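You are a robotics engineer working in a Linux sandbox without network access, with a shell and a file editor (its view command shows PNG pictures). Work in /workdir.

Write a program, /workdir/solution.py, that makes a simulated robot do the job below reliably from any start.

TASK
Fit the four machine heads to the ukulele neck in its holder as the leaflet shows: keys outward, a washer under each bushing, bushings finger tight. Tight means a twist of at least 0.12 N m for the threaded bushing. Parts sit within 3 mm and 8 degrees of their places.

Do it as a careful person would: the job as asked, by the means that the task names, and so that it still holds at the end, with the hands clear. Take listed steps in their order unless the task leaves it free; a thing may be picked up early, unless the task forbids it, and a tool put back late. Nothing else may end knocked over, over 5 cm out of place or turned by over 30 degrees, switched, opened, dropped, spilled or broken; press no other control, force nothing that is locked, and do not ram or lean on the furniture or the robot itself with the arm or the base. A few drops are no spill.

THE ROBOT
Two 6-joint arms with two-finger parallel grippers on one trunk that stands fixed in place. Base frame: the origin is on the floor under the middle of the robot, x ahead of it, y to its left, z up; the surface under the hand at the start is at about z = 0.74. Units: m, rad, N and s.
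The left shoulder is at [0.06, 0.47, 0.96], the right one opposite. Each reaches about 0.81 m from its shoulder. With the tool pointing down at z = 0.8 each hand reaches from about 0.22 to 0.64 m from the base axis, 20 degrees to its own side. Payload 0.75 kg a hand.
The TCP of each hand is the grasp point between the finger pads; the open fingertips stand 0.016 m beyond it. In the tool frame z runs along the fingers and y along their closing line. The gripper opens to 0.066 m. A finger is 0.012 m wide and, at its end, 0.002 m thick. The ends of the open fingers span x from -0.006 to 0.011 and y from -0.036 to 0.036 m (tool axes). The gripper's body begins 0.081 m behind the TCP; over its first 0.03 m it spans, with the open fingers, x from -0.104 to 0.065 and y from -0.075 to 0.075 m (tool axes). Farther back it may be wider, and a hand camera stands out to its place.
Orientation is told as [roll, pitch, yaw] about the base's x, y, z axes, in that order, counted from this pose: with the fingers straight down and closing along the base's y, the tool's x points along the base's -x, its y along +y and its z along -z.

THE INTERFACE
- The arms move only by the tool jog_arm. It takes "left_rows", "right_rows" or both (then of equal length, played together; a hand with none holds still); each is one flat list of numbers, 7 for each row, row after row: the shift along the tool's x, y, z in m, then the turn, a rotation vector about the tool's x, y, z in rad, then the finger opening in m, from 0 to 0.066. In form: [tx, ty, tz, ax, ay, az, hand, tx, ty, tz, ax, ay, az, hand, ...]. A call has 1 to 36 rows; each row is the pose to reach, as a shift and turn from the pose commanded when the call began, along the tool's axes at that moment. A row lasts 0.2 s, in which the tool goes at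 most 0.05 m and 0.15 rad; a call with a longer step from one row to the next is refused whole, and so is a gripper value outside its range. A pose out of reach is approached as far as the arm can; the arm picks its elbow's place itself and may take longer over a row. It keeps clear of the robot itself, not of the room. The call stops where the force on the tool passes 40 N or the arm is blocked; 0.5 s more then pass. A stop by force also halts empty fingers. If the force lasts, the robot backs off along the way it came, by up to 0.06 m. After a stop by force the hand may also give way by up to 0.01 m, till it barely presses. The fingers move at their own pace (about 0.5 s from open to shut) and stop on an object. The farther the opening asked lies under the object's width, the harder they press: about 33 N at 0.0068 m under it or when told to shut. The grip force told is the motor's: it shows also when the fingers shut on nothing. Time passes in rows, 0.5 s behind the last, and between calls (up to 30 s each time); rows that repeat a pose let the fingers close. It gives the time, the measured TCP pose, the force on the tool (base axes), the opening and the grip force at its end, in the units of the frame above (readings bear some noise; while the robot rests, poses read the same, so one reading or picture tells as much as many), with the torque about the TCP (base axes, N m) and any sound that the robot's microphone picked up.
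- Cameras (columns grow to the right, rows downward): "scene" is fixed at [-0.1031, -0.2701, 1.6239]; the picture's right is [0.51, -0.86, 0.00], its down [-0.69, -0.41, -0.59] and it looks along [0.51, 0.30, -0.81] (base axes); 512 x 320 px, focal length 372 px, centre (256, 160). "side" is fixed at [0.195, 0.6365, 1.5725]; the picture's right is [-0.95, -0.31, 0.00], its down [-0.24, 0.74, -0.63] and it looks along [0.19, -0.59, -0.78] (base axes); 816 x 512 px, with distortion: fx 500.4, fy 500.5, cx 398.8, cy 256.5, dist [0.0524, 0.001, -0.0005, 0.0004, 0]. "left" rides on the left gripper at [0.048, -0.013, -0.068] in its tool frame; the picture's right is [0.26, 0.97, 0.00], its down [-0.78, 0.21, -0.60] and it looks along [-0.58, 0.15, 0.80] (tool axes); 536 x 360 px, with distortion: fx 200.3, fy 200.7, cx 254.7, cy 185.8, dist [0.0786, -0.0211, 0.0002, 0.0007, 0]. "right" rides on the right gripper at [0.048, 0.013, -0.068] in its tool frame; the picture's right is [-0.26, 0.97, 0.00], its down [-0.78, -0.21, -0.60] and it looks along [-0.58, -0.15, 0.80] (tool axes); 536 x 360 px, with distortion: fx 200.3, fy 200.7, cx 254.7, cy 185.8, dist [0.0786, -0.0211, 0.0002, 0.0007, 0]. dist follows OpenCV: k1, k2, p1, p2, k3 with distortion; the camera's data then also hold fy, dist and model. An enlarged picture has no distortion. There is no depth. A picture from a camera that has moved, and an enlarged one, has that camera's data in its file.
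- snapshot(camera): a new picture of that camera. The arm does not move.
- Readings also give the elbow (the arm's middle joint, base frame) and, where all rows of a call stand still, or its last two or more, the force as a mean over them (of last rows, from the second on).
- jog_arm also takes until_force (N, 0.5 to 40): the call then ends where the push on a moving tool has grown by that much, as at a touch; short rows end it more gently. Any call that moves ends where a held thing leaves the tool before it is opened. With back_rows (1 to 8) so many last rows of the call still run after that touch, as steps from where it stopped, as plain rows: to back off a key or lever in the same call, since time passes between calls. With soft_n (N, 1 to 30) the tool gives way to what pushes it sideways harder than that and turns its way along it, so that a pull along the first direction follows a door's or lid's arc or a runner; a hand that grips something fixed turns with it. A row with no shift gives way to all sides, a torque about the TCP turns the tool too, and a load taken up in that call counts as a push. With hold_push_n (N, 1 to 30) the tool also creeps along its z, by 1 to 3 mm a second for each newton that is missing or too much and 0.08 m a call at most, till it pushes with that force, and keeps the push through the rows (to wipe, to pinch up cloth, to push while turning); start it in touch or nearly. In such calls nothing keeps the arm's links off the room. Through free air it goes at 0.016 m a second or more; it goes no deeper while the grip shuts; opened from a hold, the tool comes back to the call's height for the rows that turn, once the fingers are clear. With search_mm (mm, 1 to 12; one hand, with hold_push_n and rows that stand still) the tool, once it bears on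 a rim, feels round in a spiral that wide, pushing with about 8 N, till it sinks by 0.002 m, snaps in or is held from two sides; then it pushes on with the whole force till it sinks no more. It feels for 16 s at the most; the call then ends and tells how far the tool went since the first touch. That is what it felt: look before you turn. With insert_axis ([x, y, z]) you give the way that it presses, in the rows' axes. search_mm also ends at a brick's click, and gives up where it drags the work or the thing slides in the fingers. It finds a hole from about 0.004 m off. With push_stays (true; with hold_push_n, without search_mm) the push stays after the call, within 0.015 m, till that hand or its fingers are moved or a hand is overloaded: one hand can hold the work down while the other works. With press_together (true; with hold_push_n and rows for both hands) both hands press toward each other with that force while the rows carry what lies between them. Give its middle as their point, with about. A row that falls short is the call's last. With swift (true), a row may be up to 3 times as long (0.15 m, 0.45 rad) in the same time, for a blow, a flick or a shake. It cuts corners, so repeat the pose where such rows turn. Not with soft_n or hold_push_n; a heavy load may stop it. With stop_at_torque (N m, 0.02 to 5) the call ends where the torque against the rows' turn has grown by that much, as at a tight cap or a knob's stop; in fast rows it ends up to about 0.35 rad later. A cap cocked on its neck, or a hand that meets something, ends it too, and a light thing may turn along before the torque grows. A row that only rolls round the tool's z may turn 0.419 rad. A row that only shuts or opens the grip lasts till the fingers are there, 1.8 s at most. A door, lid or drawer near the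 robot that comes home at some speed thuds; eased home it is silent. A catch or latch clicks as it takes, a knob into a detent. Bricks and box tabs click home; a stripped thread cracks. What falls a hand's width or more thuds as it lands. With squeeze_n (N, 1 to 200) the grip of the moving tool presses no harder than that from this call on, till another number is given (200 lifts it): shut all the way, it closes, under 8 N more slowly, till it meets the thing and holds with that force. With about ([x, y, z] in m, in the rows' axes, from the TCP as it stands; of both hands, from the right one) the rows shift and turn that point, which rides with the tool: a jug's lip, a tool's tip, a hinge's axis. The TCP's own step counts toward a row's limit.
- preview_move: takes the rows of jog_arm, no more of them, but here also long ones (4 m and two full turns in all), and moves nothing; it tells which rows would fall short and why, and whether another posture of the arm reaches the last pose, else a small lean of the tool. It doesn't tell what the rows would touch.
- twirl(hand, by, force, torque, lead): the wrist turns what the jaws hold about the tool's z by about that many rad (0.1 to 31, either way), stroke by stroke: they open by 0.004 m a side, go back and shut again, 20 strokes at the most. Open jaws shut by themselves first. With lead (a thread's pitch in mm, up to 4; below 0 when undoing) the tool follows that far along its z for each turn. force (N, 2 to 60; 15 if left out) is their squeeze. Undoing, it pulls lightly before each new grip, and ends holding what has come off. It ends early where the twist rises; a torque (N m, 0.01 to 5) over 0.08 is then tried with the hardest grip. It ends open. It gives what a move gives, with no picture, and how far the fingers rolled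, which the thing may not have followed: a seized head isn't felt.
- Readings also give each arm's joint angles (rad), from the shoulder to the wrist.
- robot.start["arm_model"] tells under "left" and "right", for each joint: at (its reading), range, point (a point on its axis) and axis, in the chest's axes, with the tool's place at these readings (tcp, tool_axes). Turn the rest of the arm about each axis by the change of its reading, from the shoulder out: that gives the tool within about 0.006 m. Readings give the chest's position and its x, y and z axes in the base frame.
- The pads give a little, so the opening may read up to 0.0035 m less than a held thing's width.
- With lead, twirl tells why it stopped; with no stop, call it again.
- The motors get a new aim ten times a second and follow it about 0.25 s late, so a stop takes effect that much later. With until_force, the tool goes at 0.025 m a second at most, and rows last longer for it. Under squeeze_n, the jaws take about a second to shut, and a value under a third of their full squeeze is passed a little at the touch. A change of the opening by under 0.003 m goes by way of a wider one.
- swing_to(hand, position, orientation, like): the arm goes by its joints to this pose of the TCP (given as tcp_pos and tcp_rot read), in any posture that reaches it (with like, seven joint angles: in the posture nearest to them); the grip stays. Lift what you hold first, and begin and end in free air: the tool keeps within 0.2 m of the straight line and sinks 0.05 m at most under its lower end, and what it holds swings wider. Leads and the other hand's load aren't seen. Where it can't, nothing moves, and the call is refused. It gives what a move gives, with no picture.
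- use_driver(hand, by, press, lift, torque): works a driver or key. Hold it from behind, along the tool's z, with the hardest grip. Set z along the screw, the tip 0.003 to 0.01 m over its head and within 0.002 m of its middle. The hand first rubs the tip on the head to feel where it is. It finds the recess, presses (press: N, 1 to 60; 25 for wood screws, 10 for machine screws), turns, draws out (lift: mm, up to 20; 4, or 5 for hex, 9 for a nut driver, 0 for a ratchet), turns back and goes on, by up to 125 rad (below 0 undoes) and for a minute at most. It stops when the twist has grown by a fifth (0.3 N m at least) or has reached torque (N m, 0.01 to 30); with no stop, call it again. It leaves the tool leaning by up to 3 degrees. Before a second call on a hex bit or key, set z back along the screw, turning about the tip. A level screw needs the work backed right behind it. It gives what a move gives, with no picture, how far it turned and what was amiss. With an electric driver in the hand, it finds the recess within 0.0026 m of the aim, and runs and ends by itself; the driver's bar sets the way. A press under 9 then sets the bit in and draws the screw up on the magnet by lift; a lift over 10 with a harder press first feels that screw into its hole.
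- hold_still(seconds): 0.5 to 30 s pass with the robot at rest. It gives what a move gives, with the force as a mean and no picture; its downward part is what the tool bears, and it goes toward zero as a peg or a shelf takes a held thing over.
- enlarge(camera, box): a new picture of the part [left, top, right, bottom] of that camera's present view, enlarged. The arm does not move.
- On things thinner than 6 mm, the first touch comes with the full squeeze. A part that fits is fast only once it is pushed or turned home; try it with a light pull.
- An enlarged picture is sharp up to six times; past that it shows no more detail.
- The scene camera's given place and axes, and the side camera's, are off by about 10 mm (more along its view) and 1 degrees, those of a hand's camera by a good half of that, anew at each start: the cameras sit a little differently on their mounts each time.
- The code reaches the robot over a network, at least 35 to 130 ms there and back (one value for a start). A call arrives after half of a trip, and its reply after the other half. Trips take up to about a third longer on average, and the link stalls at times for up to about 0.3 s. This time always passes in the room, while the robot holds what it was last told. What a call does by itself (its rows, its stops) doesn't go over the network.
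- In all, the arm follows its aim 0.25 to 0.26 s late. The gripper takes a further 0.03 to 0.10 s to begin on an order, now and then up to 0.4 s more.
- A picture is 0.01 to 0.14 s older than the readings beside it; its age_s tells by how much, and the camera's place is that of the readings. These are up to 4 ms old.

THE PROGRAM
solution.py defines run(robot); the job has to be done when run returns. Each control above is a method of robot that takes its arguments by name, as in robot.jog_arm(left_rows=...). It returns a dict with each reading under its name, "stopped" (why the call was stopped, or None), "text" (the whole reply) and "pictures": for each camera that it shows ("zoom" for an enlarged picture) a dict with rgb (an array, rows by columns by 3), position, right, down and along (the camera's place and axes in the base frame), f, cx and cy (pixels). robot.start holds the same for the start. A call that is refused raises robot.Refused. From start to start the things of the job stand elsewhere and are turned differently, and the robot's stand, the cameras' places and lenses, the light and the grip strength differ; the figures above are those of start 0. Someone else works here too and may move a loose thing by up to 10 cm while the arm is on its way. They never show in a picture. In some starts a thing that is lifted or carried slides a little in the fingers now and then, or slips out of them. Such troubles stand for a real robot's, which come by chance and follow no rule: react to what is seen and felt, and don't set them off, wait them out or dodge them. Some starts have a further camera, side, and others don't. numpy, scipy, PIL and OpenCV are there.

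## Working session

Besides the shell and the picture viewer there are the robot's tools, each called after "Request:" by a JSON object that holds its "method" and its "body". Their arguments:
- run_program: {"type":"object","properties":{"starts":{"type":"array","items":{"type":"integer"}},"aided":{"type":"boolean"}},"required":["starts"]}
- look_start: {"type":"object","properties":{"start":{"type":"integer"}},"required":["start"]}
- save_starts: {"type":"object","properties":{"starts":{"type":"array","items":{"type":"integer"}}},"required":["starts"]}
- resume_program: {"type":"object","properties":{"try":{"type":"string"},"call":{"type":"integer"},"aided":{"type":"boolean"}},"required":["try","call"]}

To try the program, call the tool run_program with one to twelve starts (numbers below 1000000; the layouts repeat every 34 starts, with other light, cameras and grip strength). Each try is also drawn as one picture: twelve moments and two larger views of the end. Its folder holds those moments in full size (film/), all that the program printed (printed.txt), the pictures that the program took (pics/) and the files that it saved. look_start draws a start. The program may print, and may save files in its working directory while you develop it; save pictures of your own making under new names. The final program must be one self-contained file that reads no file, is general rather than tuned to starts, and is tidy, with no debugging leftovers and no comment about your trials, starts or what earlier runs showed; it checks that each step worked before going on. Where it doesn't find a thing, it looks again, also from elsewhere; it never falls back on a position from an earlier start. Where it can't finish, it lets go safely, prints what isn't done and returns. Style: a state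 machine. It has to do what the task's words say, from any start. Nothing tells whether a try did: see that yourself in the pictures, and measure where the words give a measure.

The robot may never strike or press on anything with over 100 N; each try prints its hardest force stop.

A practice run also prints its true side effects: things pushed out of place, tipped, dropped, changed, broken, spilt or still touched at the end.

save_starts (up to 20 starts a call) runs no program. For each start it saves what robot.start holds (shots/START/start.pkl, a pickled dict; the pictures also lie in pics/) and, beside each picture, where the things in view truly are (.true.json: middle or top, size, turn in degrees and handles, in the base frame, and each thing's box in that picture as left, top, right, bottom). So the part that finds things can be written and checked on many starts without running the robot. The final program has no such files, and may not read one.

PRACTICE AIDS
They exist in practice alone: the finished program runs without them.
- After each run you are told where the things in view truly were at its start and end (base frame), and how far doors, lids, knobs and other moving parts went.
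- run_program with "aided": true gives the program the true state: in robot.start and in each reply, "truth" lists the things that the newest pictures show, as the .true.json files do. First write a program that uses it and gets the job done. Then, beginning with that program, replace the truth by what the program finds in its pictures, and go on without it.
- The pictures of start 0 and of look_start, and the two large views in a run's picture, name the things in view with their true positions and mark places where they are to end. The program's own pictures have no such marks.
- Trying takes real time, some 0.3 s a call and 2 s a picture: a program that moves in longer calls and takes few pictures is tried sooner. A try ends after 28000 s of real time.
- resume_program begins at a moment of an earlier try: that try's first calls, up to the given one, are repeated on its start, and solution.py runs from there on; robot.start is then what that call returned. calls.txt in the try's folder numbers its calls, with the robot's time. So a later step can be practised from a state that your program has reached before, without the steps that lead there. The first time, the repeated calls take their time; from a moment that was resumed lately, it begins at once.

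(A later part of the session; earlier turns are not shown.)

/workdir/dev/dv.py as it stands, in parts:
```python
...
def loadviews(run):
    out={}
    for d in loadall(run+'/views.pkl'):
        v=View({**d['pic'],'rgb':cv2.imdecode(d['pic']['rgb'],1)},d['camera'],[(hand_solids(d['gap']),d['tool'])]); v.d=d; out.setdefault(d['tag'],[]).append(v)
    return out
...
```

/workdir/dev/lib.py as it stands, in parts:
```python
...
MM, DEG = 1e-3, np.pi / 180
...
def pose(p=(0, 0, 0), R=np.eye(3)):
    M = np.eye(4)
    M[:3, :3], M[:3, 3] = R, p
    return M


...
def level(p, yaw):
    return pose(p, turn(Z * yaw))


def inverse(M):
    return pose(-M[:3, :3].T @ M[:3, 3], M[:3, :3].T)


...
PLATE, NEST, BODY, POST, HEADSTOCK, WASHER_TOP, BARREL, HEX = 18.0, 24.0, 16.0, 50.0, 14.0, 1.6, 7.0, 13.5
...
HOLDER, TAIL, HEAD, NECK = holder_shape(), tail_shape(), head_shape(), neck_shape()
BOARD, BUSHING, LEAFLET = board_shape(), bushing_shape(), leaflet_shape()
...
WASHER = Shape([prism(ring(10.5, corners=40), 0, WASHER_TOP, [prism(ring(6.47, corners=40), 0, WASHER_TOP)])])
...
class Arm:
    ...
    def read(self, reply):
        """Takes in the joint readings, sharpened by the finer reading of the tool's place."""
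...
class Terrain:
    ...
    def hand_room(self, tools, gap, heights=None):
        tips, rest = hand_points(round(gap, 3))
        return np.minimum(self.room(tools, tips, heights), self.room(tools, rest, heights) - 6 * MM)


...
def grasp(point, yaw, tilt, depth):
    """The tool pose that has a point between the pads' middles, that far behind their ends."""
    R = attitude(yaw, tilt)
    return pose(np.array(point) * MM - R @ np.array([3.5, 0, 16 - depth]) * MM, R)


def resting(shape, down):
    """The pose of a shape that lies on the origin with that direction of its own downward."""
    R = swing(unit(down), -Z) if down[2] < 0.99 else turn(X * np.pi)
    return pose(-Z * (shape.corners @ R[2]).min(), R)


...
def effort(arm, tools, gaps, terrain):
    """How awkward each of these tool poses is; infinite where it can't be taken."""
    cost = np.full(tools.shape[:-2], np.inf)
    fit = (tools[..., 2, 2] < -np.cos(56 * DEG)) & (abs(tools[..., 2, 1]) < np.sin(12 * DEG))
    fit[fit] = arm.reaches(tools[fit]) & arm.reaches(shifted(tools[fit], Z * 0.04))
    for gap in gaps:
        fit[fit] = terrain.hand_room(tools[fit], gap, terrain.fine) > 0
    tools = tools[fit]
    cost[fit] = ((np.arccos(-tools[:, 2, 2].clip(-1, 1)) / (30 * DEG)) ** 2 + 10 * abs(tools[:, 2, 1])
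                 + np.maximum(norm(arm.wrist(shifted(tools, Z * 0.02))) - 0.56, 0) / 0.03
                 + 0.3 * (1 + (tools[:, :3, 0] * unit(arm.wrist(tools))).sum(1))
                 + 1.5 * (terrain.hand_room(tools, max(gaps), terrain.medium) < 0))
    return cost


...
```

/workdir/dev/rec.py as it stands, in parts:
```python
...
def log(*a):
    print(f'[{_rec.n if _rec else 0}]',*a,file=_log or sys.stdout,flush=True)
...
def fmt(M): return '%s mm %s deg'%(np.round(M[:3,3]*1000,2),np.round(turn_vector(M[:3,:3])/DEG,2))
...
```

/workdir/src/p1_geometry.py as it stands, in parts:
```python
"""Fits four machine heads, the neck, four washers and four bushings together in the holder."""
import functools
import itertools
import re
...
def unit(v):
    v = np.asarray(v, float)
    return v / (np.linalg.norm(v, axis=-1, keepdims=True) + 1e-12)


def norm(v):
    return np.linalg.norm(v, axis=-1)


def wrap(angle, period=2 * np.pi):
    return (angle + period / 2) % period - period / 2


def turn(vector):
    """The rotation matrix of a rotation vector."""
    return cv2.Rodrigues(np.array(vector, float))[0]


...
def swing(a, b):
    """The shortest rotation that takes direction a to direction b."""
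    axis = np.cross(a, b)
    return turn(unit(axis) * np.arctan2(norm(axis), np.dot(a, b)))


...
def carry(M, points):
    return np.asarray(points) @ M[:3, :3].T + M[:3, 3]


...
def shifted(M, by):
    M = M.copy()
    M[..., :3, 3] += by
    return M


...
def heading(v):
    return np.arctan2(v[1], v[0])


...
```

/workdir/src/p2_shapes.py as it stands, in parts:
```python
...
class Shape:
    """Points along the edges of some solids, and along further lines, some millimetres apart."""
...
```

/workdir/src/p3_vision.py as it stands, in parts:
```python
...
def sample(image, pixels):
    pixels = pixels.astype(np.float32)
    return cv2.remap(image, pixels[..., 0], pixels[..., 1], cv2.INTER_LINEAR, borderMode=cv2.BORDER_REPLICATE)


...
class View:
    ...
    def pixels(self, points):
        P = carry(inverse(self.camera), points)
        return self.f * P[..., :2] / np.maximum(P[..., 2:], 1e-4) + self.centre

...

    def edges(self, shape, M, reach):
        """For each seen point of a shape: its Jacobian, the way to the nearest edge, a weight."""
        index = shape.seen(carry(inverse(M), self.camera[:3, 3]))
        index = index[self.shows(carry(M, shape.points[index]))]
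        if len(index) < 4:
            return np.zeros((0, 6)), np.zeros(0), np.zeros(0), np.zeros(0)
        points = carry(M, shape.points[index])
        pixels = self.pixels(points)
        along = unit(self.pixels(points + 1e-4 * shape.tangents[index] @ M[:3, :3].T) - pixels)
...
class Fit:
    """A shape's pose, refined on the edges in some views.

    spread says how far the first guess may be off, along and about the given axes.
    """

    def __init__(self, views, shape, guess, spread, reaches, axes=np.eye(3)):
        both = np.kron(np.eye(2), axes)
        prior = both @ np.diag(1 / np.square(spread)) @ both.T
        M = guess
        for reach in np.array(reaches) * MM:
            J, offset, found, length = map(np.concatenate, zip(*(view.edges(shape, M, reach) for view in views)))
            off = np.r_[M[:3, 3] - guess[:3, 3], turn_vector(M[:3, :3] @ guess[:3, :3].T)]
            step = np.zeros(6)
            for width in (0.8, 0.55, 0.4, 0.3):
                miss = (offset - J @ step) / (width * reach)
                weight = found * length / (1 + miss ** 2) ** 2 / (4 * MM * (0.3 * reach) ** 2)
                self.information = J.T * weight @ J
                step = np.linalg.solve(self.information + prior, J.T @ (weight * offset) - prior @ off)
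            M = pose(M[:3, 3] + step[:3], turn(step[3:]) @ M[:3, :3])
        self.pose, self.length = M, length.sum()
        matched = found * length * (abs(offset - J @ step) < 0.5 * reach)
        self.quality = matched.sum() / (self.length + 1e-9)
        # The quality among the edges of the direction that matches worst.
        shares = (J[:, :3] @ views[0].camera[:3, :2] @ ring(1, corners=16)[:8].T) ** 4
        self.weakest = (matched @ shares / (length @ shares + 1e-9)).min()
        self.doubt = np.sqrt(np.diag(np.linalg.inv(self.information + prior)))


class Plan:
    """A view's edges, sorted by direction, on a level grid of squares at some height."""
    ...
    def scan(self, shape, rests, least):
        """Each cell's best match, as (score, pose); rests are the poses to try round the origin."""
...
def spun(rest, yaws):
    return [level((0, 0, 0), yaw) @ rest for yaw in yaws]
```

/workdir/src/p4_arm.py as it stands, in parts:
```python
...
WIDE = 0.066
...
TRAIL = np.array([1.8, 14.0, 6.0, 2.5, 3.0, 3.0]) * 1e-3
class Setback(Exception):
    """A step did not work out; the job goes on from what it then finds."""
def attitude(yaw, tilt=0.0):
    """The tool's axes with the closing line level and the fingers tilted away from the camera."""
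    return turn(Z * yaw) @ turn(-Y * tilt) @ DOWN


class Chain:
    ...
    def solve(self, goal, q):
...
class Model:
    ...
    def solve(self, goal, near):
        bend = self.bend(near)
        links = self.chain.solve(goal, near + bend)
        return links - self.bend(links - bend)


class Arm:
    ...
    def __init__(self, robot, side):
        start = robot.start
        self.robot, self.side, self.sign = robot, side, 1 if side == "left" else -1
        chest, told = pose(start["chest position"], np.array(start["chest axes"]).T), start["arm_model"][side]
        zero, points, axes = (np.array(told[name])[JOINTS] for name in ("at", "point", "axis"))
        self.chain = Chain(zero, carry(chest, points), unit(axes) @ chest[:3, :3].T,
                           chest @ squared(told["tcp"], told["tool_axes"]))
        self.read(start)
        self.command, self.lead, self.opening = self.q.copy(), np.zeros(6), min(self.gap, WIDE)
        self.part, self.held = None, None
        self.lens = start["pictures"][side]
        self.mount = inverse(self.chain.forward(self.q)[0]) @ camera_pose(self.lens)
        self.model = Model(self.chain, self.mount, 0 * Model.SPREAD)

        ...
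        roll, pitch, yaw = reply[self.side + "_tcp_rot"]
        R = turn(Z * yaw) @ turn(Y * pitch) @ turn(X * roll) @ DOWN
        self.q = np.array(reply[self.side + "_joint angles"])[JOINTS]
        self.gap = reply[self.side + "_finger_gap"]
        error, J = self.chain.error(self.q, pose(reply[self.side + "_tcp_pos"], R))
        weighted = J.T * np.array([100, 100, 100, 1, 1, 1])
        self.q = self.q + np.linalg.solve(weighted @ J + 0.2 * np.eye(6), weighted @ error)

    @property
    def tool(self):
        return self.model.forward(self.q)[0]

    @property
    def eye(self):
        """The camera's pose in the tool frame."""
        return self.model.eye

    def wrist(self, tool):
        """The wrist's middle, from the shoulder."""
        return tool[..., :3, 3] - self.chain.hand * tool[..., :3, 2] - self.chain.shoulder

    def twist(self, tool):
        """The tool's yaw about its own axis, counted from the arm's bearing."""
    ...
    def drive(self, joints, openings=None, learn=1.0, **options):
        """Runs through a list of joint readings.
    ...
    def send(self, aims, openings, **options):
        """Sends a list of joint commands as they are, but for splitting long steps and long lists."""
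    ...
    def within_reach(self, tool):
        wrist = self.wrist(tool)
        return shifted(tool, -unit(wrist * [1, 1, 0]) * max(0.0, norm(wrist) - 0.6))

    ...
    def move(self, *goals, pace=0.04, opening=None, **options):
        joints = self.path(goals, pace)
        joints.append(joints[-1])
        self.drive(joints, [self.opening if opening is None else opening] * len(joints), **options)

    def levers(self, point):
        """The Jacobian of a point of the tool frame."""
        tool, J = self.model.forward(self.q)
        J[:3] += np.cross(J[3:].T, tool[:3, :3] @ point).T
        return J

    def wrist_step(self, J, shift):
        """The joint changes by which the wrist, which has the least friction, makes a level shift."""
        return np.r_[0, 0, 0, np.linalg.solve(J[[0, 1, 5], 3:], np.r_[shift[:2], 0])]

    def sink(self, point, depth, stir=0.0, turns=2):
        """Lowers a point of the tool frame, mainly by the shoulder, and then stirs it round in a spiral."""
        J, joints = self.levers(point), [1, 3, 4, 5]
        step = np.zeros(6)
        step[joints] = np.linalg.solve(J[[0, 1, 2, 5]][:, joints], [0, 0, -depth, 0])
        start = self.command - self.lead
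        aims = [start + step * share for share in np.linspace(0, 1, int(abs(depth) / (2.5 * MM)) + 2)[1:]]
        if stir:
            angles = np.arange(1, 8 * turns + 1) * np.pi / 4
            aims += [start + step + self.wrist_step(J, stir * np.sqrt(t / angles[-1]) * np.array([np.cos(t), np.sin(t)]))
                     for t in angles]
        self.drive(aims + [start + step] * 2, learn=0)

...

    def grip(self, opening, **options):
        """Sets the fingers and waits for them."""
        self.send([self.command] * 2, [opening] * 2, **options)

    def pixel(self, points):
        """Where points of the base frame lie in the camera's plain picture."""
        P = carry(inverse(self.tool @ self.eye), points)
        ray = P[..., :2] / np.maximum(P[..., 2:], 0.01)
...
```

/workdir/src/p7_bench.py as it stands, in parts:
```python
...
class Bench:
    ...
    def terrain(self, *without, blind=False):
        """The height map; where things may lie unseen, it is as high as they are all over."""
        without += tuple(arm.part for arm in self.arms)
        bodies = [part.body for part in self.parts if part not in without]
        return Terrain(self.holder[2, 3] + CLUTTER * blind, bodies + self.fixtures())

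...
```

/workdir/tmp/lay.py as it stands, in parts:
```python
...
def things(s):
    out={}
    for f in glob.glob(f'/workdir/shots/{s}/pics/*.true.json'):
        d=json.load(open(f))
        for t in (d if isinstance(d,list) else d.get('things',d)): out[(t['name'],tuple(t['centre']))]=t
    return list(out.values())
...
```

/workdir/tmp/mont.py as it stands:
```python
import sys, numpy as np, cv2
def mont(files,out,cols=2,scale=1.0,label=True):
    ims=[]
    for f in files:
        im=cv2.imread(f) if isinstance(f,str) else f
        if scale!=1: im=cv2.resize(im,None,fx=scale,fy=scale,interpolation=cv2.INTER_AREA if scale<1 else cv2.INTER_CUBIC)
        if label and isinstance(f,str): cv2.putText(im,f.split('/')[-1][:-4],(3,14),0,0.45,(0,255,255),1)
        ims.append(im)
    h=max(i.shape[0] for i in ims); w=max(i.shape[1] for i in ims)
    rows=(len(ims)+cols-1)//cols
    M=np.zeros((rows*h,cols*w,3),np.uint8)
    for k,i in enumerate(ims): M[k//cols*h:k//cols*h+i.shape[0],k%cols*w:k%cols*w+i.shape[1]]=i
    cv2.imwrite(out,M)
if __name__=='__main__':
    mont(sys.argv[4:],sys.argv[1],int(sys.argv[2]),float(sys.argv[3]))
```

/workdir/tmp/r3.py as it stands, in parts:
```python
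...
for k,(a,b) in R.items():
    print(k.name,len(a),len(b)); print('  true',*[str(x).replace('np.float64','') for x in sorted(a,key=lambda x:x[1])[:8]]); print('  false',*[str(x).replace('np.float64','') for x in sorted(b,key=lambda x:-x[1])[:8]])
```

```bash
cd /workdir && cat > tmp/r7.py <<'E'
exec(open('dev/dv.py').read())
from lay import things
RIM=Shape(BOARD.solids[:1],step=3); ims=[]
for s in (36,3,4,15,16,43,53):
    V=loadviews('runs/030_start%d'%s); T=things(s%34); z=V['wide'][0].d['holder'][2,3]; v=V['wide'][0]
    t=[t for t in T if t['name']=='washer board'][0]; truth=level((*t['centre'][:2],z),t['yaw']*DEG); g=2.5*MM
    pl=Plan(v,(0.2,-0.36),(0.5,0.04),z+9*MM,g,90)
    m=pl.scan(RIM,spun(pose(Z*z),np.arange(0,np.pi,0.07)),0.1)
    f=[Fit([v],BOARD,m[0][1]@level((0,0,0),a),[5*MM,5*MM,0.5*MM,0.004,0.004,0.1],[8,6,5,4,3,3]) for a in (0,np.pi)]
    print(s,[round(x[0],2) for x in m[:3]],[(round(x.quality,2),round(x.weakest,2)) for x in f],fmt(inverse(truth)@max(f,key=lambda f:f.quality).pose))
E
python3 tmp/r7.py | sed 's/np.float64//g'; cat tmp/t1.py | head -40; grep -n "def ring3" -A3 dev/*.py | head
```

```text
36 [0.71, 0.48, 0.48] [((0.51), (0.37)), ((0.69), (0.59))] [-0.86 -6.5  -0.54] mm [ 0.02  0.05 -0.2 ] deg
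3 [1.08, 0.59, 0.5] [((0.52), (0.37)), ((0.64), (0.52))] [ 7.08 -0.94 -0.84] mm [-0.03  0.07 -0.87] deg
4 [0.99, 0.65, 0.42] [((0.55), (0.41)), ((0.66), (0.52))] [ 1.1  -2.16 -0.14] mm [ 0.06 -0.03  0.46] deg
15 [1.03, 0.71, 0.58] [((0.48), (0.31)), ((0.64), (0.52))] [ 3.31 -0.36  0.54] mm [ 0.6  -0.14 -1.25] deg
16 [0.92, 0.59, 0.53] [((0.48), (0.31)), ((0.65), (0.57))] [-5.43  4.84  0.06] mm [0.41 0.24 0.93] deg
43 [1.09, 0.6, 0.48] [((0.54), (0.36)), ((0.68), (0.56))] [-5.84  5.37 -0.09] mm [-0.39 -0.02  0.69] deg
53 [1.02, 0.59, 0.5] [((0.55), (0.42)), ((0.59), (0.49))] [ 2.69 -1.26 -0.41] mm [ 0.03  0.04 -0.22] deg
exec(open('dev/dv.py').read()); exec(open('dev/ex2.py').read())
import pickle; sys.path.insert(0,'tmp'); from lay import things
st=pickle.load(open('shots/0/start.pkl','rb')); st['truth']=things(0)
class R: start=st
def calibrate(robot,n):
    class C: holder=level((.452,.018,.74),-np.pi/2)
    H=C.holder
    return Arm(R,'left'),Arm(R,'right'),C,[blk(H[0,3]*1000+60+k*10,1000,-800,800,60+k*27) for k in range(9)]
job=aided_setup(R)
for kind in (HEADS,NECKS,WASHERS,BUSHINGS):
  for k in range(10):
    if not job.loose(kind): break
    t=time.process_time(); arm,grip,goal,post,part=job.choose(kind)
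    log('PLAN',kind.name,arm.side,'post',post,'from',part.pose[:3,3]*1000,'to',goal[:3,3]*1000,'tilt %.0f twist %.0f/%.0f cpu %.1f'%(np.arcsin((goal@grip)[2,0])/DEG,arm.twist(part.pose@grip)/DEG,arm.twist(goal@grip)/DEG,time.process_time()-t))
    part.pose,part.post=(goal if post is None or kind in(HEADS,NECKS) else shifted(goal,-Z*.006)),post
```

```bash
cd /workdir && cp -r src src_ctx5 && cat > src/p6_parts.py <<'E'
# ---------------------------------------------------------------------------------------------
# Parts, and the choice of grasps that gets them to their places
# ---------------------------------------------------------------------------------------------


def grasp(point, yaw, tilt, depth):
    """The tool pose that has a point between the pads' middles, that far behind their ends."""
    R = attitude(yaw, tilt)
    return pose(np.array(point) * MM - R @ np.array([3.5, 0, 16 - depth]) * MM, R)


def grasps(holds, yaws, tilts):
    """Tool poses in a part's frame, with their costs. A hold is a point, a depth and a cost; a yaw has a cost too."""
    choices = list(itertools.product(holds, yaws.items(), tilts))
    return (np.array([grasp(point, yaw * DEG, tilt * DEG, depth) for (point, depth, _), (yaw, _), tilt in choices]),
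            np.array([hold[2] + yaw[1] for hold, yaw, _ in choices], float))


def resting(shape, down):
    """The pose of a shape that lies on the origin with that direction of its own downward."""
    R = swing(unit(down), -Z) if down[2] < 0.99 else turn(X * np.pi)
    return pose(-Z * (shape.corners @ R[2]).min(), R)


class Kind:
    """A sort of loose thing and how it is recognised.

    downs are its directions that may face the table, period is the turn after which it looks the same,
    grain is the fineness of the search for it and least the merit that a fit of it must have.
    """

    def __init__(self, name, count, shape, downs, period, grain, least, outline=None):
        self.name, self.count, self.shape, self.outline = name, count, shape, outline or shape
        self.period, self.grain, self.least, self.small = period * DEG, grain * MM, least, shape.size < 0.05
        self.rests = [resting(shape, down) for down in downs]
        step = min((4 if self.small else 2.4) * self.grain / shape.size, 15 * DEG)
        self.lies = [spun(rest, np.arange(0, self.period if abs(rest[2, 2]) > 0.99 else 2 * np.pi, step))
                     for rest in self.rests]

    def fit(self, view, guess):
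        """The fit of a thing that lies about there."""
        pixel = norm(carry(guess, self.shape.middle) - view.camera[:3, 3]) / view.f
        reaches = np.maximum(np.array([3, 2.5, 2, 1.5, 1, 0.7, 0.7]) * self.grain, 2 * pixel) / MM
        fit = Fit([view], self.shape, guess, [3 * self.grain] * 2 + [0.5 * MM, 0.004, 0.004, 0.15], reaches)
        fit.kind, fit.evidence = self, (fit.merit - 0.25) * fit.length
        return fit

    def like(self, M, other):
        """Of the poses that look the same as M, the one most like another."""
        angle = heading(M[:3, :3].T @ other[:3, 0])
        return M @ level((0, 0, 0), angle - wrap(angle, self.period))


class Fitting(Kind):
    """A sort of part: also how it is gripped, and its heights in the holder when seated and when it enters."""

    def __init__(self, *looks, width, grips, seat, entry):
        super().__init__(*looks)
        self.width, self.opening = width * MM, min((width + 15) * MM, WIDE)
        self.grasps, self.costs = grips
        self.seat, self.entry = seat * MM, (entry - seat) * MM


ANY_YAW = dict.fromkeys(range(0, 360, 10), 0)
BOARDS = Kind("washer board", 1, BOARD, [-Z], 360, 2.5, 0.45, Shape(BOARD.solids[:1], step=3))
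HEADS = Fitting("machine head", 4, HEAD, [-Z, Y, -Y, -X, (0.668, 0, 0.744)], 360, 1.0, 0.36,
                width=9.9, seat=PLATE, entry=NEST, grips=grasps([((0, 0, 36), 8, 0)], ANY_YAW, range(-70, 71, 10)))
NECKS = Fitting("neck", 1, NECK, [-Z], 360, 2.5, 0.5, width=48, seat=PLATE + BODY, entry=PLATE + POST,
                grips=grasps([((-157, 0, 15), 9, 0), ((-142, 0, 15), 9, 0.7), ((-172, 0, 15), 9, 0.7)],
                             {0: 0, 180: 0}, range(-30, 31, 5)))
WASHERS = Fitting("washer", 4, WASHER, [-Z], 10, 0.7, 0.6, width=21, seat=PLATE + BODY + HEADSTOCK, entry=PLATE + POST,
                  grips=grasps([((0, 0, 0.8), 2.5, 0), ((0, 0, 0.8), 0.3, 3)], ANY_YAW, range(-45, 46, 5)))
BUSHINGS = Fitting("bushing", 4, BUSHING, [-Z, Z, Y], 60, 0.7, 0.42, width=17,
                   seat=PLATE + BODY + HEADSTOCK + WASHER_TOP - BARREL, entry=PLATE + POST,
                   grips=grasps([((0, 0, 10.2), 4, 0), ((0, 0, 6), 4, 1.5)],
                                {yaw: yaw % 60 / 20 for yaw in range(0, 360, 30)}, range(-180, 180, 5)))
FITTINGS = HEADS, NECKS, WASHERS, BUSHINGS


class Part:
    """A thing with its pose; once it is fitted, post is the number of its post."""

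    def __init__(self, kind, M, post=None):
        self.kind, self.pose, self.post, self.tight = kind, M, post, False

    @property
    def body(self):
        return self.kind.shape.solids, self.pose

    @property
    def middle(self):
        return carry(self.pose, self.kind.shape.middle)


def effort(arm, tools, gaps, terrain, slack=0.0):
    """How awkward each of these tool poses is; infinite where it can't be taken."""
    cost = np.full(tools.shape[:-2], np.inf)
    upright = (tools[..., 2, 2] < -np.cos(56 * DEG + 20 * slack)) & (abs(tools[..., 2, 1]) < np.sin(12 * DEG))
    keys = np.round(tools[upright].reshape(-1, 16) @ np.sqrt(np.arange(16.0) + np.pi), 7)
    _, first, same = np.unique(keys, return_index=True, return_inverse=True)
    tools, costs = tools[upright][first], np.full(len(first), np.inf)
    fit = arm.reaches(tools, 3 * MM - slack) & arm.reaches(shifted(tools, Z * 0.04), 3 * MM - slack)
    for gap in gaps:
        fit[fit] = terrain.hand_room(tools[fit], gap, terrain.fine) > -slack / 2
    tools = tools[fit]
    costs[fit] = ((np.arccos(-tools[:, 2, 2].clip(-1, 1)) / (30 * DEG)) ** 2 + 10 * abs(tools[:, 2, 1])
                  + np.maximum(norm(arm.wrist(shifted(tools, Z * 0.02))) - 0.56, 0) / 0.03
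                  + 0.3 * (1 + (tools[:, :3, 0] * unit(arm.wrist(tools))).sum(1))
                  + 1.5 * (terrain.hand_room(tools, max(gaps), terrain.medium) < 0))
    cost[upright] = costs[same]
    return cost


Move = collections.namedtuple("Move", "cost part arm grip goal post")


class Planner:
    """Finds the cheapest next move of a kind of part, on its way to a post.

    Where no grasp suits both ends, the part goes by way of stops, where it is put down and gripped anew.
    """

    def __init__(self, arms, kind, whim):
        self.arms, self.kind, self.grasps = arms, kind, kind.grasps
        self.costs = kind.costs + whim * np.random.default_rng(whim).random((2, len(kind.costs))) / 2
        self.holding = next((arm for arm in arms if arm.part), None)

    def efforts(self, poses, terrain):
        """The effort at each of a part's poses, for each arm and each grasp; the last is the one that is held."""
        poses, gaps = np.array(poses)[:, None], (self.kind.opening, self.kind.width)
        efforts = np.full((len(poses), 2, len(self.grasps) + 1), np.inf)
        for k, arm in enumerate(self.arms):
            efforts[:, k, :-1] = effort(arm, poses @ self.grasps, gaps, terrain) + self.costs[k]
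            if arm is self.holding:
                efforts[:, k, -1:] = effort(arm, poses @ inverse(arm.held), gaps, terrain, 6 * MM)
        return efforts

    def start(self, part, terrain):
        if not self.holding:
            return self.efforts([part.pose], terrain)[0]
        efforts = np.full((2, len(self.grasps) + 1), np.inf)
        efforts[self.arms.index(self.holding), -1] = 0
        return efforts

    def best(self, starts, goals, post, onward):
        """The best move of one of the parts to one of the goals, from where the rest of the way costs onward."""
        moves = []
        for part, start in starts.items():
            total = start + onward
            goal, arm, grip = np.unravel_index(total.argmin(), total.shape)
            moves.append(Move(total.min(), part, self.arms[arm], self.grasps[grip % len(self.grasps)], goals[goal], post))
        return min(moves, key=lambda move: move.cost)

    def detour(self, starts, stops, between, final):
        """The best move to a stop, given the efforts there and at the final goals."""
        onward = final.min(0)
        for _ in range(4):
            by_stop = between + 4 + (between + onward).min((1, 2), keepdims=True)
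            onward = np.minimum(onward, by_stop.min(0))
        return self.best(starts, stops, None, by_stop)
E
python3 - <<'E'
p='/workdir/src/p1_geometry.py'; s=open(p).read()
s=s.replace("import functools\n","import collections\nimport enum\nimport functools\n"); open(p,'w').write(s)
p='/workdir/src/p3_vision.py'; s=open(p).read()
s=s.replace('''        # The quality among the edges of the direction that matches worst.
''','''        # The merit also counts the quality among the edges of the direction that matches worst.
''').replace("        self.weakest = (matched @ shares / (length @ shares + 1e-9)).min()\n        self.doubt = np.sqrt(np.diag(np.linalg.inv(self.information + prior)))\n","        self.merit = (self.quality + (matched @ shares / (length @ shares + 1e-9)).min()) / 2\n")
s=s.replace('''    def edges(self, shape, M, reach):''','''    def grey(self, shape, M):
        """Whether a shape's upper faces look like metal there, and not like wood."""
        points = carry(M, np.vstack([0.85 * solid.upper + 0.15 * solid.upper.mean(0) for solid in shape.solids]))
        colours = np.log(sample(self.rgb, self.pixels(points)[None])[0] + 12.0)
        return np.median(colours[:, 0] - colours[:, 2]) < 0.48

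    def edges(self, shape, M, reach):''')
s=s.replace('''    spread says how far the first guess may be off, along and about the given axes.
''','''    spread says how far the first guess may be off, along and about the given axes; reaches say, in
    millimetres, how far the edges are sought in each round. quality is the share of them that match.
''')
open(p,'w').write(s)
p='/workdir/src/p4_arm.py'; s=open(p).read()
a=s.index("    def sink("); b=s.index("    def grip(")
s=s[:a]+'''    def sink(self, point, depth):
        """Lowers a point of the tool frame, mainly by the shoulder; what it meets, it presses lightly."""
        J, joints = self.levers(point), [1, 3, 4, 5]
        step = np.zeros(6)
        step[joints] = np.linalg.solve(J[[0, 1, 2, 5]][:, joints], [0, 0, -depth, 0])
        shares = [*np.linspace(0, 1, int(depth / (2.5 * MM)) + 2)[1:], 1, 1]
        self.drive([self.command - self.lead + step * share for share in shares], learn=0)

    def hover(self, target, point, within, height=1.5 * MM, tries=14):
        """Corrects the hand at rest until a point of the tool frame is at the target; tells if it is."""
        made_up = np.zeros(3)
        for attempt in range(tries + 1):
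            miss = target - carry(self.tool, point)
            log('  hover', miss * -1000)  #dev
            there = norm(miss[:2]) < within * (1 + attempt / tries) and abs(miss[2]) < height
            if there or attempt == tries:
                return there
            made_up += miss
            if norm(made_up) > 0.02 + norm(miss):
                raise Setback(f"something holds the {self.side} hand back")
            if norm(miss[:2]) > 3 * MM:
                self.move(shifted(self.tool, miss))
                continue
            J = self.levers(point)
            step = self.wrist_step(J, miss * (0.8 if norm(miss[:2]) > 1.5 * MM else 0.5))
            aims = []
            if abs(miss[2]) > 0.8 * height:
                rise = np.eye(6)[1] * 0.8 * miss[2] / J[2, 1]
                step += rise - self.wrist_step(J, J @ rise)
                aims = [self.command - self.lead + step + np.eye(6)[1] * np.sign(step[1]) * TRAIL] * 3
            aims.append(self.command - self.lead + step)
            self.lead = np.zeros(6)
            self.send(aims, [self.opening] * len(aims))

'''+s[b:]
s=s.replace('''    def grip(self, opening, **options):
        """Sets the fingers and waits for them."""
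        self.send([self.command] * 2, [opening] * 2, **options)
''','''    def grip(self, opening, **options):
        """Sets the fingers and waits for them."""
        self.send([self.command] * 2, [opening] * 2, **options)

    def lift(self, by, pace=0.01):
        self.move(self.within_reach(shifted(self.tool, Z * by)), pace=pace)
''')
s=s.replace('''    @property
    def eye(self):''','''    @property
    def load(self):
        """The pose of the part that the hand holds."""
        return self.tool @ self.held

    @property
    def eye(self):''')
s=s.replace("self.part, self.held = None, None","self.part = self.held = self.picked_at = None")
open(p,'w').write(s)
E
grep -n "" src/p7_bench.py | sed -n '1,56p' >/dev/null
```

```text
(no output)
```

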